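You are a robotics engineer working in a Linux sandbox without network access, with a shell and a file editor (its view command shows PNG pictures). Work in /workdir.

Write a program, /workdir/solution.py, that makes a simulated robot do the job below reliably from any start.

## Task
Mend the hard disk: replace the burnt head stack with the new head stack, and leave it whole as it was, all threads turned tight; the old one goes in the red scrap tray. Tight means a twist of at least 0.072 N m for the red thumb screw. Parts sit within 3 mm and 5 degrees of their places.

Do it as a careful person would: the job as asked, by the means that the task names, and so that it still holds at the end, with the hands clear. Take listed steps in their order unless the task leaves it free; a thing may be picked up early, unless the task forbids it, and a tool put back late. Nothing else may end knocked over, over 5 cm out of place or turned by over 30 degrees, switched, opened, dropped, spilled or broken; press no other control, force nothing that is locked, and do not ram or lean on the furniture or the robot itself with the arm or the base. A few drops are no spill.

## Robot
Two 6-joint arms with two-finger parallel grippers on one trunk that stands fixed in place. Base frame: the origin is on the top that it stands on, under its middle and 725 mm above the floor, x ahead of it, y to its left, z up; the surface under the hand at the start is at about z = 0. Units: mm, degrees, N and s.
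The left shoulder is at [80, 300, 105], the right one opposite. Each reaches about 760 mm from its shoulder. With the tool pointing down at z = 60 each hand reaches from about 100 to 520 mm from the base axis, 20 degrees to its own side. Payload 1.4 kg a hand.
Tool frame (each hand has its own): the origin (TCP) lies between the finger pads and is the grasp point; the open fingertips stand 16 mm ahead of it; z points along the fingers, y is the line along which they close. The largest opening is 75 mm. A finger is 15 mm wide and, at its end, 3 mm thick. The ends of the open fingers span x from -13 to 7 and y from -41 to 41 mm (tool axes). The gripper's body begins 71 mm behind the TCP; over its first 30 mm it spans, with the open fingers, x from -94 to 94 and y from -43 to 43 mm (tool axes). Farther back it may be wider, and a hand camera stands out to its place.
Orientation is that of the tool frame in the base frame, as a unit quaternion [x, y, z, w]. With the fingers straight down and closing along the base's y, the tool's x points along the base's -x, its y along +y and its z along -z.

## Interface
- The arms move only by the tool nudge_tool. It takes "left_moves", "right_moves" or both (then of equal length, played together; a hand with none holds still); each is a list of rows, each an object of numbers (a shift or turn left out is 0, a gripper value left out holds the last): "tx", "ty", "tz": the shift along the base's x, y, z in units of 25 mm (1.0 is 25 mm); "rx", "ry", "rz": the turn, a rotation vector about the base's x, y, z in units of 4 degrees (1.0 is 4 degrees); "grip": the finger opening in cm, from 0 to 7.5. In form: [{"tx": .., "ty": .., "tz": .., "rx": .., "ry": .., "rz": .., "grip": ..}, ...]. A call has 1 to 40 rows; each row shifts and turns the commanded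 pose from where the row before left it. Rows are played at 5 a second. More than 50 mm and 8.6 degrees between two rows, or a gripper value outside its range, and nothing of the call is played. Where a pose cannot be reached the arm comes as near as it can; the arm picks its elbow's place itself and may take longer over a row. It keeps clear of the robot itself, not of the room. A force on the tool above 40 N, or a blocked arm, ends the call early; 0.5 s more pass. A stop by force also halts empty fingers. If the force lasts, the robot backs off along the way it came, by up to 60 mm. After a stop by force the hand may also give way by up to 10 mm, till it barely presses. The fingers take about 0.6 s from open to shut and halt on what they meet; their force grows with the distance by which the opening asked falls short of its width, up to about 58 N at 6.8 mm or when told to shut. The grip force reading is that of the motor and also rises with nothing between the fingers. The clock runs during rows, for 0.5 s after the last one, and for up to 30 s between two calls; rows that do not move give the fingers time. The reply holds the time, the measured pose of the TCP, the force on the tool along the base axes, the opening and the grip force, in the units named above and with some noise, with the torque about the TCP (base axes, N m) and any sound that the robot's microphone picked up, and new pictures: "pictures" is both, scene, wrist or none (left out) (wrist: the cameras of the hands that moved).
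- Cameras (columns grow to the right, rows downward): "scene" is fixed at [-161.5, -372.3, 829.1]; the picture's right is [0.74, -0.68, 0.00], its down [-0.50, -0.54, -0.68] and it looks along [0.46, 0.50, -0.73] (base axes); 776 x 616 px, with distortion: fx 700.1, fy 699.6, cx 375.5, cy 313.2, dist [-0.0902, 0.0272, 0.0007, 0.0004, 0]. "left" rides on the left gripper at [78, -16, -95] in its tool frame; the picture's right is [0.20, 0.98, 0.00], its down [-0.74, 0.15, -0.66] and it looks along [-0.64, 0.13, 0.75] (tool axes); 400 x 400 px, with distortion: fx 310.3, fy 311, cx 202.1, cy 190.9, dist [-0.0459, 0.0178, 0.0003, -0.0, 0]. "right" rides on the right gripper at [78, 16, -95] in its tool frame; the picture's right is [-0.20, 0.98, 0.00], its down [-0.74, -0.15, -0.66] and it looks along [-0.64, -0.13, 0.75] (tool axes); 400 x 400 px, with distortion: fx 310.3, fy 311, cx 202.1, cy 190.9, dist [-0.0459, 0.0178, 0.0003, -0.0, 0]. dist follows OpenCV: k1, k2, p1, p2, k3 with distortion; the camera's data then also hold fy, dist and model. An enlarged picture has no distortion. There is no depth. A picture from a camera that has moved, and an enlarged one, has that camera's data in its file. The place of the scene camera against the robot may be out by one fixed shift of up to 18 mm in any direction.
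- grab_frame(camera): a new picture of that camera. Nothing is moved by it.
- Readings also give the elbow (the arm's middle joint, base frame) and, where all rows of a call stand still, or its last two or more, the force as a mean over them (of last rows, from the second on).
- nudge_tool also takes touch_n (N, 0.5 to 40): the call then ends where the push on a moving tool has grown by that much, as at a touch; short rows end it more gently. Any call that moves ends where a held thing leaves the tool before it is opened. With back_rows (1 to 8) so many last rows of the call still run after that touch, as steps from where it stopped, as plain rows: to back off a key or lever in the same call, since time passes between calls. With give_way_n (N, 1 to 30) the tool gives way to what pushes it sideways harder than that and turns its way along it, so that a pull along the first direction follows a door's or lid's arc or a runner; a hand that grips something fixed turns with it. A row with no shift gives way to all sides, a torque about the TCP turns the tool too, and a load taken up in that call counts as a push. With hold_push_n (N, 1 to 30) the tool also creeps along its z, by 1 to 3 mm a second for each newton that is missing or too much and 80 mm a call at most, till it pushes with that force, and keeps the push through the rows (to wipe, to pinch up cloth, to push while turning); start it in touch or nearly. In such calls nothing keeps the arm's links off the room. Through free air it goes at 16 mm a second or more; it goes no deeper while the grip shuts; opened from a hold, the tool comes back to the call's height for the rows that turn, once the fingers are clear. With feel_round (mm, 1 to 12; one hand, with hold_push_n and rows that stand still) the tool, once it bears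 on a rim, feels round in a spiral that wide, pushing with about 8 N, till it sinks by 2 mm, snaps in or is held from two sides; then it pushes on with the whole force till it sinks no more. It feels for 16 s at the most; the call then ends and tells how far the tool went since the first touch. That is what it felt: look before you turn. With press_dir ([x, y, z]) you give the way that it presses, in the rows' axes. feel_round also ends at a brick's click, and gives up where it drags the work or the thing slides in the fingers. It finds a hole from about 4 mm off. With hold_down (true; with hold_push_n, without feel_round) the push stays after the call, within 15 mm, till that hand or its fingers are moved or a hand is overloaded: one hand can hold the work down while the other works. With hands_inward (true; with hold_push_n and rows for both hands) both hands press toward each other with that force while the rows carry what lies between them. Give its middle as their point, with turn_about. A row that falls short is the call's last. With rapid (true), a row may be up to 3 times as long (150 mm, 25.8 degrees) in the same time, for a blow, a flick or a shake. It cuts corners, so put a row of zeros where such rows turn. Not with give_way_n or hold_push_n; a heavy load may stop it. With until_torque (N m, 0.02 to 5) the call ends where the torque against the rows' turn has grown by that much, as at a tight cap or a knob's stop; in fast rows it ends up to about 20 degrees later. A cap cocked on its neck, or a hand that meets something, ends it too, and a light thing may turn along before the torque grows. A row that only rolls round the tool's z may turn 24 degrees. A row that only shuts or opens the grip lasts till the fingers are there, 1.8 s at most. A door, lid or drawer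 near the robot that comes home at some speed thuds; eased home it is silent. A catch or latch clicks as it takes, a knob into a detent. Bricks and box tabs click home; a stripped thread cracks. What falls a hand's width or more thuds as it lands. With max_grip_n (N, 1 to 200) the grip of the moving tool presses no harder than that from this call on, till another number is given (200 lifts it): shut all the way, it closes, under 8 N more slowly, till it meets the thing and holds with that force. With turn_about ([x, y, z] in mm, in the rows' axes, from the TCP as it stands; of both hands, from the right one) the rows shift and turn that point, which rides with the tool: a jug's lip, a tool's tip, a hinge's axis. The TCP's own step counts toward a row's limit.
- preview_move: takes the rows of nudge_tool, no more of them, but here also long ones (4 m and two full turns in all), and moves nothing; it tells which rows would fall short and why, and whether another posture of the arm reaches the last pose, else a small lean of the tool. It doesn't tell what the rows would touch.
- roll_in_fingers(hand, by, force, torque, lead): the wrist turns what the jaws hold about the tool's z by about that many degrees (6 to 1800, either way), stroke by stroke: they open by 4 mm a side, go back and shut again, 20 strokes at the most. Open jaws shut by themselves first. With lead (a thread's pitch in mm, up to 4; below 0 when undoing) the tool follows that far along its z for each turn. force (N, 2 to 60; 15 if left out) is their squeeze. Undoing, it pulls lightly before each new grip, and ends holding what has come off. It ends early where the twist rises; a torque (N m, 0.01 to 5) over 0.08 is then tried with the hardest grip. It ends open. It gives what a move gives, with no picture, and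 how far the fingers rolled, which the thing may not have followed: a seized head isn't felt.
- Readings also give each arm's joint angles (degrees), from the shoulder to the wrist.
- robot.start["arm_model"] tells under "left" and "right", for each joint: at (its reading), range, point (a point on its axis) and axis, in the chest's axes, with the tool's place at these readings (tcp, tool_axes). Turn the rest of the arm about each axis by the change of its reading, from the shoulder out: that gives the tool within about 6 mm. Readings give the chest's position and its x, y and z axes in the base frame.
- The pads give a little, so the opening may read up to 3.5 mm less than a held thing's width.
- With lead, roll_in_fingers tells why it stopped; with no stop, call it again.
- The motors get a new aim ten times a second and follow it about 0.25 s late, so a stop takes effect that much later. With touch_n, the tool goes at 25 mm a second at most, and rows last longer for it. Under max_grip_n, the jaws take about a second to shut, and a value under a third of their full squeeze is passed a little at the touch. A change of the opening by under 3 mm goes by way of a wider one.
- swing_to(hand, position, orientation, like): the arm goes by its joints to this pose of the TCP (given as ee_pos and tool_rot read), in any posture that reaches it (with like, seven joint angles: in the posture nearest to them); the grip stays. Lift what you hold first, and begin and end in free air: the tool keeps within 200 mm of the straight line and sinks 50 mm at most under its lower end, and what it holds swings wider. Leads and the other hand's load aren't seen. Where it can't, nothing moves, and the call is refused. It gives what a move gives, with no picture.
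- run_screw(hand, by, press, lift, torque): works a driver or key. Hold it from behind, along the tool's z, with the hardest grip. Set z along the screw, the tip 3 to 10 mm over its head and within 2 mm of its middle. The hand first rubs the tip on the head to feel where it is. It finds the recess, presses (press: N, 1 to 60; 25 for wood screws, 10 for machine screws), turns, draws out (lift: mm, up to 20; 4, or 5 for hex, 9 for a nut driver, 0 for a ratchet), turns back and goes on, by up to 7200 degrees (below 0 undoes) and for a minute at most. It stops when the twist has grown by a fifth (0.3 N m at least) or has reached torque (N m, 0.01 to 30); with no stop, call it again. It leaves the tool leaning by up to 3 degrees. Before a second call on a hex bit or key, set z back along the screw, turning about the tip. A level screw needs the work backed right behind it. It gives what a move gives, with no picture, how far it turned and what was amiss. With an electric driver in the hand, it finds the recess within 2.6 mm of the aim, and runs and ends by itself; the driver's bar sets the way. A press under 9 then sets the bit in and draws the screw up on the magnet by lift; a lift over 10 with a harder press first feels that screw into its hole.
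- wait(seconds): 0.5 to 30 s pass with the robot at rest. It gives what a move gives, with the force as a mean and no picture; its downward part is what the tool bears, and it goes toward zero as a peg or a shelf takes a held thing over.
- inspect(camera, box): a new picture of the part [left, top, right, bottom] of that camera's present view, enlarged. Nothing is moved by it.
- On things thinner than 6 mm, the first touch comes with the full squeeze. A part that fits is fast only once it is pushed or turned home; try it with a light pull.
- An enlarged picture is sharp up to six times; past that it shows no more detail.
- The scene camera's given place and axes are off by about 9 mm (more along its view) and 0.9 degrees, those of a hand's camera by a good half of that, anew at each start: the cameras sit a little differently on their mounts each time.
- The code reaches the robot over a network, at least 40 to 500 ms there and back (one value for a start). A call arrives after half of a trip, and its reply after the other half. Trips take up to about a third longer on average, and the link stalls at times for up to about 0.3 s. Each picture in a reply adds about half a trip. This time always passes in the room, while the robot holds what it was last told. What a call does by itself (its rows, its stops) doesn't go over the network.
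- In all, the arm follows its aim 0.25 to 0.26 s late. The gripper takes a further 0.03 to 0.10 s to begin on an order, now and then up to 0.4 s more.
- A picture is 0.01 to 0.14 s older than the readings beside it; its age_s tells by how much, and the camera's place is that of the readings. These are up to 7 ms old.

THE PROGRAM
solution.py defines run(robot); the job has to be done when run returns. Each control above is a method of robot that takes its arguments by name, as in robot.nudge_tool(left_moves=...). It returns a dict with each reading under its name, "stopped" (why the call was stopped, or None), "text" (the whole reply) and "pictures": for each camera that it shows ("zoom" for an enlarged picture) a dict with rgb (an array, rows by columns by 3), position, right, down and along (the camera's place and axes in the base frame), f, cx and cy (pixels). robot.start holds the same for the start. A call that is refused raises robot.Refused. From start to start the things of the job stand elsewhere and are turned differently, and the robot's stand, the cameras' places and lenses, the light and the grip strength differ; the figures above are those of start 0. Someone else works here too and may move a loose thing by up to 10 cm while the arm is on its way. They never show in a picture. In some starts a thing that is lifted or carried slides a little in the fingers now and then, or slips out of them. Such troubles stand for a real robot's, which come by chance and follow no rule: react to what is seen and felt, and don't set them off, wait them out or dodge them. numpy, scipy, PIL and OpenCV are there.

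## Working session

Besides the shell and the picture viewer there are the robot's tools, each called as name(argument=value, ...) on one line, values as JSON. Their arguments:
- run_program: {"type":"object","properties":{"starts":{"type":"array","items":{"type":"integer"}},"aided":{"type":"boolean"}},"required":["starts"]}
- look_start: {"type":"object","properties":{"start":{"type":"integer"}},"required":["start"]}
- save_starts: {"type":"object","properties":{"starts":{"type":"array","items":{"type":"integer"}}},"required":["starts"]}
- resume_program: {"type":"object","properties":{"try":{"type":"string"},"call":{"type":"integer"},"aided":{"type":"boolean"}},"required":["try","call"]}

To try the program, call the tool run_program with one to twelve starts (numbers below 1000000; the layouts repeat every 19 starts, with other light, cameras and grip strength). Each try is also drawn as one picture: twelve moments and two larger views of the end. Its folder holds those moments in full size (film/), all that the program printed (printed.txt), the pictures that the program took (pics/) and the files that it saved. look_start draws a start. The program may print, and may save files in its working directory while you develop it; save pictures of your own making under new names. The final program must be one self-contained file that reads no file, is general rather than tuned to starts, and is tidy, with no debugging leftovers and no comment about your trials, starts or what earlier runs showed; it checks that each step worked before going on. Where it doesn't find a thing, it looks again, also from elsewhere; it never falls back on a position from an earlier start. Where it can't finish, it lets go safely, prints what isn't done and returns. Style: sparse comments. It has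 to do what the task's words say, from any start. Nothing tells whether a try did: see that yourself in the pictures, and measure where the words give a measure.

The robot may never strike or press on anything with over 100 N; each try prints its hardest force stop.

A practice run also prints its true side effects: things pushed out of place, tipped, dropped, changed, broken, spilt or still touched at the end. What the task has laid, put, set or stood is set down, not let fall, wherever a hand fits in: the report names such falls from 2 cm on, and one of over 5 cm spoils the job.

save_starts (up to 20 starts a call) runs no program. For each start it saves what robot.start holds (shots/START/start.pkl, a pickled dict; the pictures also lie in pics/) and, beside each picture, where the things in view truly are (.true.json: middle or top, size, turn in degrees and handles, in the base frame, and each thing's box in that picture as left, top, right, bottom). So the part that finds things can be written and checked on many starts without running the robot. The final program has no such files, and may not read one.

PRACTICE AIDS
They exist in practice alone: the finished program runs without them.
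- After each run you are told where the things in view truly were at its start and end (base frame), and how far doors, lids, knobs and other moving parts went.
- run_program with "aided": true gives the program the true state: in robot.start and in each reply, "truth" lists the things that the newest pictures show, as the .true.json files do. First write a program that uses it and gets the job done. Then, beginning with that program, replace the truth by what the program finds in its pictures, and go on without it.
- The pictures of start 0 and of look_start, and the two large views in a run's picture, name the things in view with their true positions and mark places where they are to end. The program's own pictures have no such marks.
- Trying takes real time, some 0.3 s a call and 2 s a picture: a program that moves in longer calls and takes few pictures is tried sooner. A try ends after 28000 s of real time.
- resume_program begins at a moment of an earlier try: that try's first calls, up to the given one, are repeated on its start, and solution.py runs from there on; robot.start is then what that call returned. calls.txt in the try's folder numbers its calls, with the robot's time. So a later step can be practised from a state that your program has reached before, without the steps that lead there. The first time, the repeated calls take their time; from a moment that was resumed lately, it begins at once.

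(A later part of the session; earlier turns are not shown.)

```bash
            place = self.free_place(thing, room, apply(self.disk.T, near), yaw_of(seat) + np.array([0, 20, -20, 45, 90]),
                                    lambda T: self.left.reaches(T @ grip))
            if place is not None:
                return place, grip
        raise Failure(f"there is no room for the {thing.name}")

    # ---- screws

    def sight(self):
        return self.left.sight(self.disk)

    def head_grasp(self, thing):
        """The grasp of a screw that is home, at roll 0, and the rolls between which the hand can turn it."""
        hand, point, rolls, best = self.left, self.seat_of(thing)[:3, 3], np.arange(-135, 136, 5), None
        for lean in (-8, -14, 0):
            postures = [hand.posture(hand.facing(point + 3 * UP, roll) @ grasp(HEAD, lean=lean), 5) for roll in rolls]
            barred = rolls[[q is None for q in postures]]
            span = barred[barred < 0].max(initial=-140) + 5, barred[barred >= 0].min(initial=140) - 5
            if best is None or np.ptp(span) > np.ptp(best[1]) + 20:
                best = hand.facing(point) @ grasp(HEAD, lean=lean), span
        require(np.ptp(best[1]) > 60, f"the {thing.name} is out of reach")
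        return best

    def screw_rise(self, thing):
        """How far the screw stands above its tight place."""
        hand, seat = self.left, self.seat_of(thing)
        require(self.sight() and hand.measure(thing, [spread(0.4, 0.4, 2, 0.5, 0.5, 0.01)]), f"the {thing.name} is not seen")
        rise = thing.T[2, 3] - seat[2, 3]
        log(" rise", thing.name, thing.T[:3, 3] - seat[:3, 3])  # dev
        thing.T = shifted(seat, UP * rise)
        return rise

    def straddle(self, thing, head, roll):
        """Brings the open fingers round the head of a screw in the disk."""
        hand, head = self.left, shifted(head, (thing.T - self.seat_of(thing))[:3, 3])
        if norm(apply(hand.tool, PAD) - apply(head, PAD)) > 6:
            hand.grip(thing.opening)
            hand.go(shifted(head, UP * 20))
            require(self.sight(), "the disk is not seen")
            hand.move(shifted(head, UP * 2))
        now = wrap(bearing(hand.tool[:3, 1]) - bearing(head[:3, 1]))
        path = hand.ring(head, (now, roll))
        if abs(now - roll) > 8:
            hand.follow(path)
        goal = hand.kin.true(path[-1])[0]
        rise = self.screw_rise(thing)
        hand.settle(goal, PAD, 0.8, 5, 0.8)
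        return rise

    def spin(self, thing, head, rolls, rise, strokes, forces):
        hand, bias = self.left, np.zeros(3)
        for k in range(strokes):
            rise = np.clip(rise + (rolls[1] - rolls[0]) / 360 * PITCH, 0, THREAD)
            hand.stroke(shifted(head, UP * rise), rolls, forces[k > 0], bias)
            require(not hand.heard("crack"), f"the thread of the {thing.name} cracked")
            miss = apply(hand.tool, PAD) - apply(head, PAD) - UP * rise
            log("  stroke", miss)  # dev
            bias = (bias - 0.6 * miss).clip(-4, 4)
        thing.T = shifted(self.seat_of(thing), UP * rise)

    def unscrew(self, thing):
        hand, (head, rolls) = self.left, self.head_grasp(thing)
        lead = np.ptp(rolls) / 360 * PITCH
        for _ in range(4):
            rise = self.straddle(thing, head, rolls[0])
            if rise > THREAD - 0.4:
                break
            self.spin(thing, head, rolls, rise, int((THREAD - rise) / lead + 1), (45, 25))
        else:
            raise Failure(f"the {thing.name} does not come loose")
        hand.close_on(thing)
        hand.follow(hand.ring(shifted(head, UP * rise), (rolls[0], min(40, rolls[1]))), 0)
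        self.draw_out(thing, self.cover)

    def draw_out(self, thing, host):
        """Lifts a part a little, sees that what it sat in stays down, and lifts it clear."""
        hand, start, under = self.left, self.left.tool, host.copy()
        hand.rise(6, 2)
        if hand.measure(under, (KNOWN, spread(2, 2, 4, 3, 3, 1))):
            lifted = apply(under.T @ inv(host.T), thing.T[:3, 3])[2] - thing.T[2, 3]
            log(" host lifted", lifted)  # dev
            if lifted > 3.5:
                hand.move(shifted(start, -UP), 2, 0)
                hand.let_go()
                raise Failure(f"the {thing.name} is still fast")
        self.note(thing, False)
        hand.move(shifted(start, UP * 18), 3, 0)
        hand.check_hold()

    def hole(self, thing):
        return self.holder.T @ pose([HOLDER_HOLES[self.screws.index(thing)], 0, 4])

    def upright(self, point):
        """A pose at the point for the held screw, in which the hand reaches it."""
        hand = self.left
        for roll in (0, 30, -30, 60, -60, 90, -90):
            place = hand.facing(point, roll + 90 - bearing(inv(hand.hold)[:3, 1]))
            if hand.reaches(place @ inv(hand.hold)):
                return place[:3, :3]
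        raise Failure(f"the place for the {hand.held.name} is out of reach")

    def remove_screw(self, thing):
        hand = self.left
        self.use(hand)
        if thing.seated:
            self.unscrew(thing)
        require(hand.held is thing, f"the {thing.name} is lost")
        R = self.upright(self.hole(thing)[:3, 3])
        hand.insert(lambda: pose(self.hole(thing)[:3, 3], R), 8, lambda: hand.measure(self.holder), 0.8)
        hand.let_go()
        require(hand.measure(thing) and norm((thing.T - self.hole(thing))[:3, 3]) < 4, f"the {thing.name} is not in the holder")

    def fit_screw(self, thing):
        hand, seat = self.left, self.seat_of(thing)
        self.use(hand)
        head, rolls = self.head_grasp(thing)
        if not thing.seated:
            if hand.held is not thing:
                thing.T = hand.facing(thing.T[:3, 3])
                self.pick(hand, thing, inv(hand.facing(seat[:3, 3])) @ head)
            mouth = shifted(seat, UP * THREAD)[:3, 3]
            R = self.upright(mouth)
            hand.insert(lambda: pose(mouth, R), 4.7, self.sight, 0.8)
            now = wrap(bearing(hand.tool[:3, 1]) - bearing(head[:3, 1]))
            hand.follow(hand.ring(pose(mouth - 2 * UP, R) @ inv(hand.hold), (0, rolls[0] + 10 - now)), 0)
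            hand.held, thing.T = None, pose(mouth)
            hand.grip(thing.opening)
            self.note(thing, True)
        self.tighten(thing, head, rolls[::-1])

    def tighten(self, thing, head, rolls):
        hand, lead = self.left, np.ptp(rolls) / 360 * PITCH
        rise = self.straddle(thing, head, rolls[0])
        for _ in range(3):
            self.spin(thing, head, rolls, rise, int(rise / lead + 1.5), (14, 14))
            rise = self.straddle(thing, head, rolls[0])
            if rise < 0.5:
                break
        else:
            raise Failure(f"the {thing.name} does not go down")
        for force in (0, 14, 25, 0, 25):  # dev
            log("twist", force, self.twist(head, force))  # dev
        self.screw_rise(thing)
        hand.rise(20)

    def twist(self, head, force):
        """Turns slowly with that grip, and tells by how many degrees the wrist's roll trails its aim."""
        hand, lags = self.left, []
        hand.follow(hand.ring(head, (wrap(bearing(hand.tool[:3, 1]) - bearing(head[:3, 1])), 40)))
        hand.grip(0, force) if force else None
        for roll in (40, 20, 0, -20):
            path = [q for k in range(4) for q in hand.ring(head, (roll - 5 * k, roll - 5 * k - 5))[-1:]]
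            aims, lean = hand.leading(path, hand.q, hand.aim - hand.q)
            hand.play(aims + [path[-1] + lean], path)
            lags.append((hand.aim - hand.q)[ROLL])
            log("   ", hand.aim - hand.q, hand.reply["left_ft_torque"], hand.reply["left_wrist_force"])  # dev
        hand.grip(28)
        return np.array(lags)

    # ---- cover, magnet and head stacks

    def remove_cover(self):
        hand, thing = self.left, self.cover
        if thing.seated:
            self.place, grip = self.spare_place(thing, [0, -135, 0])
            hand.close_in(thing, grip, self.sight, thing.opening)
            self.note(thing, False)
            hand.rise(22, 3)
            hand.check_hold()
        if hand.held:
            hand.set_down(self.place)
        hand.travel(hand.view_of(self.disk.middle))
        require(self.sight(), "the open disk is not seen")

    def remove_magnet(self):
        hand, thing = self.left, self.magnet
        if thing.seated:
            self.place, grip = self.spare_place(thing, [-115, 0, 0])
            self.pull_magnet(grip)
        self.use(hand)
        if hand.held:
            hand.set_down(self.place)

    def pull_magnet(self, grip):
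        """The magnet holds harder than the disk weighs, so the right hand keeps the disk down."""
        hand, helper, thing, axes = self.left, self.right, self.magnet, self.disk.T[:3, :3]
        press = self.disk.T @ pose([-48, -42.5, 15.9], rotz(-97) @ rotm([0, 47, 0]) @ rotz(90) @ DOWN) @ pose(-TIP * UP)
        aside = shifted(press, axes @ [-8, -60, 45])
        self.use(helper)
        helper.grip(0, 10)
        helper.travel(aside)
        helper.sight(self.disk)
        hand.close_in(thing, grip, self.sight, thing.opening)
        for step in ([0, -6, 12], [0, 0, 4]):
            helper.move(shifted(press, axes @ step), 8)
            helper.sight(self.disk)
        helper.move(shifted(press, -UP), 3, 0)
        resting, start, slack = helper.aim, hand.tool, hand.aim
        try:
            helper.ease_to(resting + helper.strain(axes @ [0, 4, -18], TIP * UP), 8)
            pull = hand.strain(unit(2 * UP - start[:3, 2]), PAD)
            for force in range(5, 20):
                hand.ease_to(slack + force * pull, 1)
                log("  pull", force, (hand.tool - start)[:3, 3])  # dev
                if hand.heard("pop") or hand.tool[2, 3] > start[2, 3] + 4.5:
                    break
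            else:
                hand.ease_to(slack)
                hand.let_go()
                raise Failure("the magnet does not come off")
            hand.move(shifted(start, UP * 14), 3, 0)
            self.note(thing, False)
        finally:
            helper.ease_to(resting)
            helper.move(shifted(press, axes @ [0, -15, 15]))
            helper.move(aside)
        helper.park()
        hand.check_hold()

    def scrap_stack(self):
        hand, thing = self.left, self.burnt
        self.find(self.tray)
        self.use(hand)
        if thing.seated:
            hand.close_in(thing, pose([0, 0.5, 0]) @ thing.fitting[0], self.sight, 19)
            self.draw_out(thing, self.disk)
        self.take(thing)
        for roll in (0, 30, -30, 60, -60):
            place = hand.facing(apply(self.tray.T, 4 * UP), roll + 180) @ pose(thing.shape.middle * [-1, 0, 0])
            if hand.reaches(place @ inv(hand.hold)):
                break
        hand.carry(shifted(place, UP * 30))
        before = self.tray.middle
        require(hand.measure(self.tray) and norm(self.tray.middle - before) < 10, "the tray is not where it was")
        hand.set_down(place)

    def check_seated(self, thing, within):
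        require(self.sight() and self.left.measure(thing), f"the {thing.name} is not seen in its place")
        miss = pose_twist(inv(self.seat_of(thing)) @ thing.T)
        log("seated", thing.name, miss)  # dev
        require(norm(miss[:3]) < within and norm(miss[3:]) < 4, f"the {thing.name} does not sit in its place")
        thing.T = self.seat_of(thing)

    def fit_stack(self):
        hand, thing = self.left, self.new
        self.take(thing)
        hand.insert(lambda: self.seat_of(thing), 11, self.sight, 0.9, 0.5)
        hand.let_go()
        self.note(thing, True)
        self.check_seated(thing, 2.5)

    def fit_magnet(self):
        hand, thing = self.left, self.magnet
        self.take(thing)
        hand.insert(lambda: self.seat_of(thing), 5, self.sight, 0.7, 0.6)
        slack = hand.aim
        for force in (4, 8, 12):
            hand.ease_to(slack + hand.strain(-force * unit(2 * UP - hand.tool[:3, 2]), PAD), 3)
            log("  push", force, pose_twist(inv(self.seat_of(thing)) @ hand.load))  # dev
        hand.ease_to(slack)
        hand.let_go()
        self.note(thing, True)
        self.check_seated(thing, 2.5)

    def fit_cover(self):
        hand, thing, seat = self.left, self.cover, self.seat_of(self.cover)
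        self.take(thing)
        for aside in (-50, -30):
            hand.carry(seat @ pose([0, aside, 24]))
            self.sight()
        hand.insert(lambda: seat, 15, lambda: True, 1.3, 0.3)
        hand.let_go()
        self.note(thing, True)
        self.check_seated(thing, 2.5)

    # ---- the whole

    def recover(self):
        """Frees the hands after a failed step; a thing that is still in the fingers stays there."""
        for hand in (self.right, self.left):
            if hand.held and hand.opening < hand.held.widths[0]:
                hand.held = None
            if not hand.held and hand.tool[2, 3] < TRAVEL:
                hand.grip(min(hand.opening + 6, 75))
            if hand.tool[2, 3] < TRAVEL - 20:
                hand.rise(20)

    def attempt(self, name, step, *things):
        for _ in range(TRIES):
            try:
                step(*things)
                return True
            except Failure as failure:
                print(f"Trouble in the step '{name}': {failure}.")
                log("FAIL", name, failure)  # dev
                with contextlib.suppress(Failure):
                    self.recover()
        return False

    def work(self):
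        steps = [("find the disk", self.survey),
                 ("lay the new head stack ready", self.lay_ready, self.new),
                 ("find the screw holder", self.find, self.holder),
                 *((f"take out {thing.name}", self.remove_screw, thing) for thing in self.screws),
                 ("take off the cover", self.remove_cover),
                 ("take off the magnet", self.remove_magnet),
                 ("put the burnt head stack in the tray", self.scrap_stack),
                 ("fit the new head stack", self.fit_stack),
                 ("fit the magnet", self.fit_magnet),
                 ("fit the cover", self.fit_cover),
                 *((f"fit and tighten {thing.name}", self.fit_screw, thing) for thing in self.screws)]
        for k, step in enumerate(steps):
            if not checkpoint(self, k, step[0]): continue  # dev
            if not self.attempt(*step):
                print("Not done: " + "; ".join(step[0] for step in steps[k:]) + ".")
                break
        else:
            print("The disk is mended.")
        self.park()


TRIES = 1


def run(robot):
    Job(robot).work()
EOF
python3 - <<'EOF'
p='/workdir/src/a_geom.py';s=open(p).read()
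s=s.replace('import functools\nimport itertools\n','import contextlib\nimport copy\nimport functools\n');open(p,'w').write(s)
p='/workdir/src/d_arm.py';s=open(p).read()
s=s.replace('''def eased(rows)''','''def require(condition, trouble):
    if not condition:
        raise Failure(trouble)


def eased(rows)''');open(p,'w').write(s)
EOF
cat > exp/t1.py <<'EOF'
exec(open('exp/off.py').read())
r=Dummy();r.start=pickle.load(open('runs/022_start0/start.pkl','rb'));t=time.time();j=Job(r);print(time.time()-t)
for c in ((210,0),(260,0),(310,0),(260,100),(310,100)):
    j.disk.T=flat_pose(*c,0);t=time.time();print(c,[(round(180-tilt_of(h)),tuple(map(int,s))) for h,s in map(j.head_grasp,j.screws)],round(time.time()-t,1),[j.left.reaches(j.seat_of(x)@x.fitting[0]) for x in (j.cover,j.magnet,j.new)],j.left.reaches(j.seat_of(j.cover)@pose([0,-50,24])@j.cover.fitting[0]))
EOF
python3 exp/t1.py
```

```text
0.28644299507141113
(210, 0) [(8, (-115, 115)), (8, (-115, 115)), (8, (-115, 115)), (8, (-115, 115))] 2.2 [True, True, True] True
(260, 0) [(8, (-115, 115)), (8, (-115, 115)), (8, (-115, 115)), (8, (-115, 115))] 2.2 [True, True, True] True
(310, 0) [(8, (-115, 115)), (8, (-110, 110)), (8, (-115, 115)), (8, (-115, 115))] 2.5 [True, True, True] TrueTraceback (most recent call last):
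  File "/workdir/exp/t1.py", line 4, in <module>
    j.disk.T=flat_pose(*c,0);t=time.time();print(c,[(round(180-tilt_of(h)),tuple(map(int,s))) for h,s in map(j.head_grasp,j.screws)],round(time.time()-t,1),[j.left.reaches(j.seat_of(x)@x.fitting[0]) for x in (j.cover,j.magnet,j.new)],j.left.reaches(j.seat_of(j.cover)@pose([0,-50,24])@j.cover.fitting[0]))
                                                                                                         ~~~^^^^^^^^^^^^^^^^^^^^^^^
  File "src/f_job.py", line 204, in head_grasp
    require(np.ptp(best[1]) > 60, f"the {thing.name} is out of reach")
    ~~~~~~~^^^^^^^^^^^^^^^^^^^^^^^^^^^^^^^^^^^^^^^^^^^^^^^^^^^^^^^^^^^
  File "src/d_arm.py", line 18, in require
    raise Failure(trouble)
Failure: the screw 1 is out of reach
```

```bash
cd /workdir && ls && ls src exp runs && cat build.sh && cat dev.py && cat src/a_geom.py
```

```text
__pycache__
build.sh
dbg.py
dev.py
exp
mont.py
pics
plot.py
runs
sh.py
shots
solution.py
src
src_old1
start0
v
exp:
a1.py
a2.py
base.py
bound.pkl
e10.py
e11.py
e12.py
e13.py
e14.py
e15.py
e16.py
e17.py
e9.py
fing.py
g1.py
g2.py
g2a.py
g2b.py
g2c.py
g2d.py
g2e.py
g2f.py
g3.py
g4.py
g5.py
g6.py
geo1.pkl
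geo1.py
geo2.pkl
geo2.py
geo3.pkl
geo4.py
geo5.pkl
geo5.py
geo6.py
geo7.py
j1.py
j2.py
j3.py
kin0.py
kin1.py
off.py
p1.py
p2.py
p3.py
p4.py
p5.py
s1.py
t0.py
t1.py
v1.py

runs:
002_start1
003_start0
004_start0
004_start3
004_start4
004_start6
005_start0
005_start3
006_start3
006_start6
007_start0
007_start12
007_start4
008_start1
008_start4
008_start9
009_start12
010_start12
011_start12
012_start0
012_start12
012_start16
012_start18
013_start18
014_start18
015_start18
016_start18
017_start18
018_start18
019_start0
020_start18
021_start0
021_start1
021_start10
021_start11
021_start13
021_start17
021_start2
021_start3
021_start6
021_start7
021_start8
021_start9
022_start0
022_start6

src:
a_geom.py
b_vision.py
c_models.py
d_arm.py
e_hand.py
f_job.py
#!/bin/bash
# usage: build.sh [exp/x.py ...]   (dev build);  build.sh final
cd /workdir
if [ "$1" = final ]; then cat src/[a-z]_*.py | grep -v '# dev$' > solution.py; else cat src/[a-z]_*.py dev.py "$@" > solution.py; fi
python3 -m py_compile solution.py


import pickle,traceback,time,os
np.set_printoptions(precision=2,suppress=True,linewidth=220)
DEV=dict(resume=None,stop=None,only=None);REC=[];SHOTS=[];FITS=[];_f=[]
def log(*a):
    if not _f:_f.append(open('log.txt','w'))
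    print(*[round(float(x),2) if isinstance(x,(float,np.floating)) else x for x in a],f'#{len(SHOTS)-1}',file=_f[0],flush=True)
class Rec:
    def __init__(s,r): s.r=r;s.start=r.start;s.Refused=r.Refused;s.last=r.start
    def __getattr__(s,k):
        fn=getattr(s.r,k)
        def call(**kw):
            t=time.time();out=fn(**kw);REC.append((k,kw,{**{a:b for a,b in out.items() if a!='pictures'},'real':time.time()-t}));s.last=out
            if k=='inspect':
                z=out['pictures']['zoom'];SHOTS.append(dict(side=kw['camera'],shot={a:b for a,b in z.items() if a!='rgb'},jpg=cv2.imencode('.jpg',np.asarray(z['rgb'],np.uint8)[:,:,::-1],[1,96,cv2.IMWRITE_JPEG_SAMPLING_FACTOR,cv2.IMWRITE_JPEG_SAMPLING_FACTOR_444])[1],truth=out.get('truth'),call=len(REC),tag=''))
            for l in out['text'].split('\n'):
                if l.startswith('heard'):log('   ***',l)
            if out.get('stopped'):log('   *** stopped',out['stopped'])
            return out
        return call
def truth(name,rep=None): return [o for o in ((rep or SHOTS[-1]).get('truth') or []) if o['name']==name and 'centre' in o]
def note_pic(eye,pic):
    pic.n=len(SHOTS)-1;SHOTS[-1].update(cam=eye.camera,**{k:getattr(eye,k) for k in('mount','opening','q','hold') if hasattr(eye,k)},held=getattr(getattr(eye,'held',None),'name',None))
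def note_fit(fit,pics,T):
    p=pics[0];keep,uv,n,kind,_=fit.shape.edges(p,fit.T);ok=np.zeros(0,bool)
    if len(keep): off,sc=find_edges(p,uv,n,kind,3);ok=(sc>.2)&(abs(off)<1.5)
    FITS.append(dict(n=p.n,names=sorted(set(fit.shape.names)),guess=T,T=fit.T,uv=uv.astype(np.float32),ok=ok,quality=fit.quality))
def state_of(job):
    def plain(v):
        if isinstance(v,Thing): return ('THING',v.name)
        if isinstance(v,Kinematics): return ('KIN',v.__dict__)
        return v
    def ok(v): return not isinstance(v,(Shape,Picture,Rec,Eye)) and not callable(v) and not (isinstance(v,(list,tuple)) and any(isinstance(x,(Thing,Eye)) for x in v))
    S={n:{k:plain(v) for k,v in o.__dict__.items() if ok(v)} for n,o in dict(job=job,left=job.left,right=job.right,scene=job.scene).items()}
    S['things']={t.name:{k:v for k,v in t.__dict__.items() if k in('T','seated','lost')} for t in things_of(job)};return S
def things_of(job): return list({t.name:t for v in job.__dict__.values() for t in (v if isinstance(v,(list,tuple)) else [v]) if isinstance(t,Thing)}.values())
def restore(job,S):
    T={t.name:t for t in things_of(job)}
    for n,o in dict(job=job,left=job.left,right=job.right,scene=job.scene).items():
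        for k,v in S[n].items():
            if isinstance(v,tuple) and len(v)==2 and isinstance(v[0],str) and v[0]=='KIN': o.kin.__dict__.update(v[1])
            else: setattr(o,k,T[v[1]] if isinstance(v,tuple) and len(v)==2 and isinstance(v[0],str) and v[0]=='THING' else v)
    for k,v in S['things'].items():
        if k in T:T[k].__dict__.update(v)
class Halt(BaseException): pass
def checkpoint(job,i,name):
    if i<DEV.get('first',0): return False
    log('STEP',i,name,'calls',DEV.get('calls',0)+len(REC),'clock',job.left.robot.last.get('clock'))
    pickle.dump(dict(state=state_of(job),calls=DEV.get('calls',0)+len(REC)),open(f'ck{i}.pkl','wb'))
    if DEV['stop'] is not None and i>=DEV['stop']: raise Halt
    return DEV['only'] is None or i in DEV['only']
def main(job): job.work()
def run(robot):
    robot=Rec(robot)
    try:
        if DEV['resume']:
            d,i=DEV['resume'];robot.start=pickle.load(open(f'/workdir/runs/{d}/start.pkl','rb'))
        pickle.dump(robot.start,open('start.pkl','wb'));job=Job(robot)
        if DEV['resume']:
            C=pickle.load(open(f'/workdir/runs/{d}/ck{i}.pkl','rb'));restore(job,C['state']);DEV.update(first=i,calls=C['calls'])
        main(job)
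    except Halt: pass
    except Exception: log(traceback.format_exc());print('EXC',traceback.format_exc()[-300:])
    log('END clock',robot.last.get('clock'),'cpu',time.process_time())
    pickle.dump(dict(rec=REC,shots=SHOTS,fits=FITS),open('rec.pkl','wb'))
import contextlib
import copy
import functools

import cv2
import numpy as np
from scipy.spatial import ConvexHull
from scipy.spatial.transform import Rotation

cv2.setNumThreads(1)

# ---------------------------------------------------------------- geometry (mm, degrees)

UP = np.array([0.0, 0.0, 1.0])
DOWN = np.diag([-1.0, 1.0, -1.0])
norm = np.linalg.norm


def unit(v):
    v = np.asarray(v, float)
    return v / (norm(v, axis=-1, keepdims=True) + 1e-12)


def rotm(v):
    return cv2.Rodrigues(np.radians(np.asarray(v, float)))[0]


def rotv(R):
    return Rotation.from_matrix(R[:3, :3]).as_rotvec(degrees=True)


def rotz(angle):
    return rotm([0, 0, angle])


def pose(p=(0, 0, 0), R=np.eye(3)):
    T = np.eye(4)
    T[:3, :3], T[:3, 3] = R, p
    return T


def flat_pose(x, y, z, yaw=0.0):
    return pose([x, y, z], rotz(yaw))


def inv(T):
    return pose(-T[:3, :3].T @ T[:3, 3], T[:3, :3].T)


def apply(T, X):
    return np.asarray(X, float) @ T[:3, :3].T + T[:3, 3]


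def shifted(T, d):
    return pose(T[:3, 3] + d, T[:3, :3])


def twist_pose(x):
    return pose(x[:3], rotm(x[3:]))


def pose_twist(T):
    return np.r_[T[:3, 3], rotv(T)]


def adjoint(T):
    """Takes a small twist in the frame T to the frame in which T is given."""
    R = T[:3, :3]
    return np.block([[R, np.radians(np.cross(T[:3, 3], R.T).T)], [np.zeros((3, 3)), R]])


def wrap(angle, period=360.0):
    return (angle + period / 2) % period - period / 2


def bearing(v):
    return np.degrees(np.arctan2(v[1], v[0]))


def heading(angle):
    return rotz(angle)[:, 0]


def yaw_of(T):
    return bearing(T[:2, 0])


def tilt_of(T):
    return np.degrees(np.arccos(np.clip(T[2, 2], -1, 1)))


def spread(*sigmas):
    return np.diag(np.square(np.array(sigmas, float)))


def circle(r, x=0.0, y=0.0, n=32):
    a = np.arange(n) * 2 * np.pi / n
    return np.c_[np.cos(a), np.sin(a)] * r / np.cos(np.pi / n) + [x, y]


def rect(x0, x1, y0, y1, r=0.0):
    corners = np.array([[x1 - r, y1 - r], [x0 + r, y1 - r], [x0 + r, y0 + r], [x1 - r, y0 + r]], float)
    if not r:
        return corners
    a = np.radians(np.arange(4)[:, None] * 90 + np.linspace(0, 90, 5))
    return (corners[:, None] + r * np.stack([np.cos(a), np.sin(a)], -1)).reshape(-1, 2)


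def wedge(x0, half0, x1, half1):
    return np.array([[x0, -half0], [x1, -half1], [x1, half1], [x0, half0]], float)
```

```bash
cd /workdir && cat src/b_vision.py src/c_models.py
```

```text
# ---------------------------------------------------------------- fitting shapes to pictures

# What grows across an edge toward its inside; a minus sign means that it falls.
RED, GREEN, BLUE, LIGHT, ANY = 1, 2, 3, 4, 5


class Picture:
    """An undistorted picture with its colour features, scaled so that 1 is a clear step."""

    def __init__(self, shot):
        self.rgb = np.ascontiguousarray(shot["rgb"]).astype(np.uint8)
        self.f, self.centre = shot["f"], np.array([shot["cx"], shot["cy"]]) - 0.5
        axes = np.array([shot["right"], shot["down"], shot["along"]]).T
        self.given = pose(shot["position"], Rotation.from_matrix(axes).as_matrix())
        self.size = np.array(self.rgb.shape[1::-1])
        self.blockers = []
        self.smooth = cv2.GaussianBlur(self.rgb.astype(np.float32), (0, 0), 0.8)
        r, g, b = cv2.split(self.smooth)
        total = r + g + b + 24
        light = np.log(total) / 0.25
        self.features = np.stack([(r - g) / total / 0.1, (g - np.maximum(r, b)) / total / 0.05,
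                                  (b - g) / total / 0.1, light, light])

    def project(self, P):
        return P[..., :2] / np.maximum(P[..., 2:], 1) * self.f + self.centre

    def rays(self, uv):
        d = (np.asarray(uv, float) - self.centre) / self.f
        return np.concatenate([d, np.ones_like(d[..., :1])], -1)

    def holds(self, uv, margin=0):
        return ((uv >= margin) & (uv <= self.size - 1 - margin)).all(-1)

    def feature(self, kind, uv):
        u = np.clip(np.rint(uv[..., 0]).astype(np.int32), 0, self.size[0] - 1)
        v = np.clip(np.rint(uv[..., 1]).astype(np.int32), 0, self.size[1] - 1)
        return self.features[abs(kind) - 1, v, u]

    def contrast(self, kind, uv, reach):
        step = self.feature(kind, uv - reach) - self.feature(kind, uv + reach)
        return np.clip(np.where(kind == ANY, abs(step), np.sign(kind) * step), -0.3, 1)


def hull_planes(points, grow=0.0):
    planes = np.unique(ConvexHull(points).equations.round(4), axis=0)
    planes[:, 3] -= grow
    return planes


def hidden(X, eye, solids):
    """Which points have a convex solid between them and the eye."""
    out = np.zeros(len(X), bool)
    for planes in solids:
        start = X @ planes[:, :3].T + planes[:, 3]
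        slope = planes[:, :3] @ eye + planes[:, 3] - start
        t = -start / np.where(abs(slope) < 1e-9, 1e-9, slope)
        out |= np.where(slope < 0, t, 0).max(1).clip(0) < np.where(slope < 0, 1, t).min(1).clip(None, 1)
    return out


class Shape:
    """A thing built of upright convex prisms, kept as points along their edges."""

    def __init__(self):
        self.rows = np.zeros((0, 15))
        self.solids, self.corners, self.names = [], [], []

    def prism(self, name, outline, z0, z1, rim=0, crease=0, step=2.5, foot=None, side=None, top=None):
        """rim, foot and side tell the outline's kind of edge there, crease that of the top's near edges."""
        foot, side = (rim if k is None else k for k in (foot, side))
        part, rows = len(self.names), []
        low = np.c_[outline, np.full(len(outline), z0)]
        high = np.c_[outline if top is None else top, np.full(len(outline), z1)]
        rise = unit(high - low) if z1 > z0 else np.tile(UP, (len(low), 1))
        out = unit(np.cross(np.roll(low, -1, 0) - low, rise))
        loops = [(high, UP, out, rim, crease), (low, -UP, out, foot, 0)] if z1 > z0 else [(high, UP, 0.02 * out - UP, rim, 0)]
        for loop, cap, sides, kind, inner in loops:
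            for p, d, n in zip(loop, np.roll(loop, -1, 0) - loop, sides):
                count = max(1, round(norm(d) / step))
                rows += [[*(p + (k + 0.5) / count * d), *unit(d), *cap, *n, kind, inner, part] for k in range(count)]
        count = round((z1 - z0) / step * 1.5)
        for i, (p, d) in enumerate(zip(low, high - low)):
            rows += [[*(p + (k + 0.5) / count * d), *rise[i], *out[i - 1], *out[i], side, 0, part] for k in range(count)]
        rows = np.array(rows)
        self.rows = np.vstack([self.rows, rows[(rows[:, 12:14] != 0).any(1)]])
        self.names.append(name)
        if z1 > z0:
            every = max(1, len(low) // 16)
            self.corners.append(np.vstack([low[::every], high[::every]]))
            self.solids.append(hull_planes(self.corners[-1], -0.12))
        return self

    def plus(self, other, T=np.eye(4), edges=True):
        both, rows = Shape(), other.rows.copy() if edges else other.rows[:0].copy()
        rows[:, :12] = (rows[:, :12].reshape(-1, 3) @ T[:3, :3].T).reshape(-1, 12)
        rows[:, :3] += T[:3, 3]
        rows[:, 14] += len(self.names)
        both.rows, both.names = np.vstack([self.rows, rows]), self.names + other.names
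        both.solids = self.solids + other.solids_at(T)
        both.corners = self.corners + [apply(T, c) for c in other.corners]
        return both

    def only(self, *names):
        some = Shape().plus(self)
        some.rows = some.rows[[self.names[int(part)] in names for part in some.rows[:, 14]]]
        return some

    @property
    def middle(self):
        return (self.rows[:, :3].min(0) + self.rows[:, :3].max(0)) / 2

    @property
    def radius(self):
        return norm(self.rows[:, :3] - self.middle, axis=1).max()

    def distance(self, X):
        """A lower bound of each point's distance from the shape."""
        return np.min([(X @ planes[:, :3].T + planes[:, 3]).max(-1) for planes in self.solids], 0)

    def solids_at(self, T):
        return [planes @ inv(T) for planes in self.solids]

    def edges(self, pic, T, anywhere=False):
        """The edge points in view: row, pixel, outward normal, kind, pixel shift for a twist."""
        eye, rows = inv(T)[:3, 3], self.rows
        sight = unit(eye - rows[:, :3])
        first, second = (sight * rows[:, 6:9]).sum(1), (sight * rows[:, 9:12]).sum(1)
        both = (first > 0) & (second > 0)
        kind = np.where(both, rows[:, 13], np.where((first > 0) | (second > 0), rows[:, 12], 0)).astype(int)
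        P = apply(T, rows[:, :3])
        keep = np.flatnonzero((kind != 0) & (P[:, 2] > 20))
        if not anywhere:
            keep = keep[pic.holds(pic.project(P[keep]), 4)]
            keep = keep[~hidden(P[keep], np.zeros(3), pic.blockers)]
        keep = keep[~hidden(rows[keep, :3], eye, self.solids)]
        rows, P, R = rows[keep], P[keep], T[:3, :3]
        flow = np.zeros((len(P), 2, 3))
        flow[:, 0, 0] = flow[:, 1, 1] = 1
        flow[:, :, 2] = -P[:, :2] / P[:, 2:]
        flow = (flow * (pic.f / P[:, 2, None, None])) @ R
        facing = np.where(first[keep, None] > 0, rows[:, 6:9], rows[:, 9:12])
        other = rows[:, 6:9] + rows[:, 9:12] - facing
        outward = other - facing * (other * facing).sum(1, keepdims=True)
        normal = unit(np.einsum("nij,nj->ni", flow, rows[:, 3:6])[:, ::-1] * [1, -1])
        normal *= np.sign(np.einsum("ni,nij,nj->n", normal, flow, outward))[:, None]
        flow = np.concatenate([flow, np.radians(np.cross(rows[:, None, :3], flow))], 2)
        return keep, pic.project(P), normal, kind[keep], flow


def find_edges(pic, uv, normal, kind, reach):
    """Offset along each normal of the best edge of its kind, and how clear that edge is."""
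    s = np.arange(-reach - 2, reach + 3, dtype=np.float32)
    line = (uv[:, None] + normal[:, None] * s[:, None]).astype(np.float32)
    aside = (normal[:, None, ::-1] * [1.5, -1.5]).astype(np.float32)
    colour = sum(cv2.remap(pic.smooth, line + k * aside, None, cv2.INTER_LINEAR,
                           borderMode=cv2.BORDER_REPLICATE) for k in (-1, 0, 1)) / 3
    slope = norm(colour[:, 2:] - colour[:, :-2], axis=2)
    low, mid, high = slope[:, :-2], slope[:, 1:-1], slope[:, 2:]
    sharp = mid / (norm(colour[:, 2:-2], axis=2) + 30)
    fits = pic.contrast(kind[:, None], line[:, 2:-2], normal[:, None] * 2.5).clip(0)
    score = np.where(kind[:, None] == ANY, 1, fits) * sharp / (sharp + 0.08) * ((mid >= low) & (mid > high))
    i = np.arange(len(uv))
    k = (score * (1 - 0.4 * (s[2:-2] / reach) ** 2)).argmax(1)
    bend = np.maximum(2 * mid[i, k] - low[i, k] - high[i, k], 1e-6)
    return s[2:-2][k] + np.clip((high[i, k] - low[i, k]) / bend / 2, -0.5, 0.5), score[i, k]


def search(pic, shape, T, cov, tries=1200):
    """Coarse random search for the pose whose outline stands out best."""
    _, uv, normal, kind, flow = shape.edges(pic, T)
    rng = np.random.default_rng(0)
    if len(uv) < 8:
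        return T
    pick = rng.permutation(len(uv))[:160]
    uv, normal, flow = (a[pick].astype(np.float32) for a in (uv, normal, flow))
    best, root = np.zeros((1, 6)), np.linalg.cholesky(cov + 1e-9 * np.eye(6))
    blur = np.median(norm(flow @ root, axis=(1, 2)))
    while blur > 1.5:
        x = best[rng.integers(len(best), size=tries)] + rng.normal(size=(tries, 6)) @ root.T
        x[:len(best)] = best
        at = uv + (x.astype(np.float32) @ flow.reshape(-1, 6).T).reshape(tries, -1, 2)
        reach = rng.uniform(2, 2.5 + blur / 3, (len(uv), 1)).astype(np.float32)
        score = (pic.contrast(kind[pick], at, normal * reach) * pic.holds(at)).mean(1)
        best = x[np.argsort(-score)[:10]]
        root, blur, tries = root * 0.55, blur * 0.55, max(400, tries * 2 // 3)
    return T @ twist_pose(best[0])


def plan_view(pic, camera, grid, blur):
    """The picture's features at a grid of points, and which of them it shows."""
    P = apply(inv(camera), grid)
    uv, sigma = pic.project(P).astype(np.float32), blur * pic.f / max(np.median(P[..., 2]), 100)
    maps = [cv2.remap(cv2.GaussianBlur(f, (0, 0), sigma), uv, None, cv2.INTER_LINEAR, borderMode=cv2.BORDER_REPLICATE)
            for f in pic.features]
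    return maps, pic.holds(uv)


def sweep(pic, camera, shape, centre, half, rest=np.eye(4), count=3):
    """The places within a square where the shape's outline stands out best, each with its score."""
    cell, middle = max(0.8, shape.radius / 28), apply(rest, shape.middle)
    origin, n, pad = np.r_[centre[:2], middle[2]], int(half / cell), 45
    steps = np.arange(-n - pad, n + pad + 1) * cell
    maps, shown = plan_view(pic, camera, origin + np.stack(np.meshgrid(steps, steps, 0, indexing="ij"), -1)[:, :, 0], 0.4 * cell)

    @functools.cache
    def response(kind, way):
        dx, dy, _ = 1.2 * heading(22.5 * way)
        inner, outer = (cv2.warpAffine(maps[abs(kind) - 1], np.array([[1, 0, k * dy], [0, 1, k * dx]]), shown.shape,
                                       borderMode=cv2.BORDER_REPLICATE) for k in (1, -1))
        step = abs(inner - outer) if kind == ANY else (inner - outer) * (1 if kind > 0 else -1)
        return step.clip(-0.3, 1) * shown

    def cells(uv):
        rays = pic.rays(uv) @ camera[:3, :3].T
        return (camera[:3, 3] - origin + rays * (origin[2] - camera[2, 3]) / rays[:, 2:])[:, :2] / cell

    def placed(i, j, yaw):
        return flat_pose(*(origin[:2] + np.array([i, j]) * cell), middle[2], yaw) @ pose(-middle) @ rest

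    yaws, size, found = np.arange(0, 360, 5), 2 * n + 1, []
    scores = np.zeros((len(yaws), size, size), np.float32)
    for score, yaw in zip(scores, yaws):
        _, uv, normal, kind, _ = shape.edges(pic, inv(camera) @ placed(0, 0, yaw), anywhere=True)
        at = cells(uv)
        ways = np.rint(bearing((cells(uv + normal[:, ::-1] * [-1, 1]) - at).T) / 22.5 + 4).astype(int) % 16
        at = (np.rint(at).astype(int) + pad).clip(0, 2 * pad)
        some = range(0, len(uv), max(1, len(uv) // 120))
        for k in some:
            score += response(int(kind[k]), int(ways[k]))[at[k, 0]:, at[k, 1]:][:size, :size]
        score /= max(len(some), 1)
    best = scores.max(0)
    for _ in range(count):
        i, j = np.unravel_index(best.argmax(), best.shape)
        found.append((best[i, j], placed(i - n, j - n, yaws[scores[:, i, j].argmax()])))
        best[max(0, i - 8):i + 9, max(0, j - 8):j + 9] = -1
    return found


class Fit:
    """The pose of a shape in a camera's frame, from pictures taken at one place."""

    def __init__(self, pics, shape, T, cov, coarse=True, tries=1200):
        guess, prior = T, np.linalg.inv(cov + 1e-9 * np.eye(6))
        if coarse:
            T = search(pics[0], shape, T, cov, tries)
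        self.shape, self.info, self.share, self.count, self.matches = shape, np.zeros((6, 6)), 0.0, 0, []
        for reach in (7, 4, 3):
            self.matches = []
            for pic in pics:
                keep, uv, normal, kind, flow = shape.edges(pic, T)
                if len(keep):
                    offset, score = find_edges(pic, uv, normal, kind, reach)
                    self.matches.append((keep, offset, score, np.einsum("ni,nij->nj", normal, flow), uv, normal, pic))
            if not self.matches:
                break
            keep, offset, score, J = (np.concatenate([m[i] for m in self.matches]) for i in range(4))
            x, away = np.zeros(6), pose_twist(inv(guess) @ T)
            for width in np.geomspace(reach, max(0.6, reach / 6), 6):
                miss = offset - J @ x
                weight = np.where(score > 0.15, score, 0) / (1 + (miss / width) ** 2) ** 2
                self.info = (J.T * weight) @ J
                x = np.linalg.solve(self.info + prior, (J.T * weight) @ offset - prior @ away)
            T = T @ twist_pose(x)
            good = (score > 0.2) & (abs(offset - J @ x) < 1.5)
            self.share, self.count = good.mean(), good.sum()
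        self.T, self.cov = T, np.linalg.inv(self.info + prior)
        self.quality = self.share * min(1, self.count / 35)


# ---------------------------------------------------------------- the shapes of the things

TIP = 15.8
PAD = np.array([0, 0, 10.0])  # the point between the fingers that takes a thing's grip point
POSTS = [(-66, 43.5), (66, -43.5), (-66, -43.5), (66, 43.5)]
HOLDER_HOLES = [-48, -16, 16, 48]
COVER_SEAT = flat_pose(0, 0, 13.5)
STACK_SEAT = flat_pose(-40, -8, 15, 69)
MAGNET_SEAT = STACK_SEAT @ flat_pose(-20, 0, 3)
SCREW_HOME, THREAD, PITCH = 23.0, 3.05, 0.5


def fingers(opening, kind):
    shape = Shape()
    for k in (-1, 1):
        end = rect(-5.8, 5.8, *sorted(k * (opening / 2 + np.array([0, 2.9]))))
        knee = rect(-29.1, 5.8, *sorted(k * (opening / 2 + np.array([0.5, 7.7]))))
        shape.prism("finger", knee, -11, TIP, kind, step=1, foot=0, top=end)
    return shape


def hand_hulls(opening):
    hulls = [[[x, y, z] for z in (-68, -100) for x in (-94, 20) for y in (-44, 44)]]
    for k in (-1, 1):
        rings = [[[x, k * (opening / 2 + y), z] for x in xs for y in (0, thick)]
                 for xs, thick, z in (((-5.8, 5.8), 2.9, TIP), ((-29.1, 5.8), 7.7, -11), ((-82, 7), 34, -71))]
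        hulls += [rings[0] + rings[1], rings[1] + rings[2]]
    return np.array(hulls, float)


def finger_points(opening):
    hulls = hand_hulls(opening)[1::2]
    return np.vstack([hulls[:, :4] + s * (hulls[:, 4:] - hulls[:, :4]) for s in np.linspace(0, 1.6, 12)]).reshape(-1, 3)


def cradle():
    shape = Shape().prism("cradle", rect(-78.9, 78.9, -56.15, 56.15), 0, 11.1, BLUE, step=4)
    shape.prism("tab", rect(-11, 11, -69, 69), 0, 3)
    for y in (-63.4, 63.4):
        shape.prism("bolt", circle(2.95, 0, y, 12), 3.8, 3.8, LIGHT)
    return shape


def cover():
    shape = Shape().prism("cover", rect(-73.3, 73.3, -50.6, 50.6), -0.3, 17.3, -GREEN, step=4, foot=LIGHT, side=0)
    shape.prism("label", rect(-62.06, -24.56, -33.06, 33.06), 17.3, 17.3, LIGHT)
    shape.prism("stripe", rect(-24.56, -18.06, -33.06, 33.06), 17.3, 17.3, RED)
    for x, y in POSTS:
        shape.prism("hole", circle(2.4, x, y, 12), 17.4, 17.4, -LIGHT)
    shape.prism("knob", circle(9), 19.1, 34.4, GREEN, foot=0)
    return shape.prism("flange", circle(12.95), 17.3, 19.1, GREEN)


def body():
    shape = Shape().prism("rim", rect(-73.3, 73.3, -50.6, 50.6), 5, 13.2)
    for x, y in POSTS:
        shape.prism("post", circle(4.5, x, y), 14, 25.5, side=ANY).prism("post", circle(3.66, x, y, 16), 28.5, 28.5, ANY)
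        shape.prism("post", circle(1.76, x, y, 12), 28.5, 28.5, -LIGHT)
    shape.prism("floor", rect(-69.45, 69.45, -47, 47), 13.9, 13.9, LIGHT, step=4)
    shape.prism("socket", rect(-66.3, -53.7, 8.2, 31.8, 1), 13.9, 19.2, -LIGHT)
    shape.prism("socket", rect(-64.55, -55.45, 11.9, 28.1), 19.2, 19.2, -BLUE, step=1.5)
    shape.prism("platter", circle(47.5, 21, 0, 96), 18, 23.8, ANY, ANY, step=4, foot=0, side=0)
    shape.prism("spindle", circle(16, 21), 25.2, 25.2, ANY)
    bay = Shape().prism("washer", circle(6.97), -0.07, -0.07, ANY)
    bay.prism("pivot", circle(2.05, n=24), 0, 9, side=ANY, step=1.5).prism("pivot", circle(1.27, n=12), 10.84, 10.84, ANY)
    bay.prism("yoke", rect(-27.9, -12.1, -20.9, 20.9, 4.75), -1, 2.67, ANY, foot=0, side=0)
    for k in (-1, 1):
        bay.prism("ramp", rect(45.1, 52, 4 * k - 1.45, 4 * k + 1.45), -1.1, 11.1, -BLUE, step=1.5)
        bay.prism("pin", circle(1.57, -20, 16.6 * k, 24), 3, 6.5, side=ANY, step=1)
    return shape.plus(bay, STACK_SEAT)


def stack(wire):
    """The origin is the foot of its bore, and x points to the heads."""
    shape = Shape().prism("hub", circle(7.45), 0, 12.8, ANY, ANY)
    shape.prism("bore", circle(2.15, n=16), 12.8, 12.8, -LIGHT)
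    shape.prism("arms", wedge(5, 4.86, 52, 0.88), 2.2, 10.85, ANY, side=0, step=2)
    shape.prism("coil", wedge(-26.55, 10.05, -6, 4.57), 7, 7.7, ANY, side=0, step=2)
    shape.prism("wire", wedge(-24.8, 8, -10, 3.9), 7.7, 7.7, wire, step=1.3)
    return shape.prism("wire", wedge(-21.3, 3.9, -14, 1.74), 7.7, 7.7, -wire, step=1.3)


def magnet():
    shape = Shape().prism("plate", rect(-7.85, 7.85, -20.8, 20.8, 4.75), 6.08, 10.36, ANY, step=1.5)
    for y in (-16.55, 16.55):
        shape.prism("dot", circle(1.44, 0, y, 16), 10.6, 10.6, -LIGHT)
        shape.prism("boss", circle(3.88, 0, y, 24), -0.1, 6.08, foot=ANY, side=ANY, step=1.5)
    return shape


def screw():
    """The origin is its tip."""
    shape = Shape().prism("head", circle(7.26, n=96), 11.45, 20.7, RED, step=1, side=0)
    shape.prism("face", circle(6.46, n=48), 21.7, 21.7, ANY)
    return shape.prism("shaft", circle(1.52, n=24), 0.43, 11.45, foot=ANY)


def holder():
    shape = Shape().prism("bar", rect(-64, 64, -13, 13, 3), 0, 11.8, LIGHT, LIGHT, step=3, foot=0, side=0)
    for x in HOLDER_HOLES:
        shape.prism("hole", circle(2.1, x, 0, 16), 12, 12, -LIGHT)
    return shape


def stand():
    shape = Shape().prism("plate", rect(-70, 70, -25, 25, 4), 0, 6, LIGHT, LIGHT, step=3, foot=0, side=0)
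    for x in (-40, 40):
        shape.prism("collar", circle(6.5, x, n=12), 6, 12).prism("peg", circle(2, x, n=8), 12, 23)
    return shape


def tray():
    return Shape().prism("tray", rect(-64, 64, -49, 49, 5), 0, 24, RED, step=3, side=0, top=rect(-65, 65, -50, 50, 5))


# The robot's own posts as x, y, radius and height, with the room that the arms leave round them.
TRUNK = np.array([[0, 0, 44, 2000], [0, 0, 70, 110], [60, 300, 118, 190], [60, -300, 118, 190]], float)
HAND_POINTS = np.vstack([finger_points(50)[:64], [[x, y, -85] for x in np.linspace(-94, 10, 5) for y in (-43, 0, 43)],
                         [[x, y, -90] for x in (50, 88) for y in (-20, 20)]])
```

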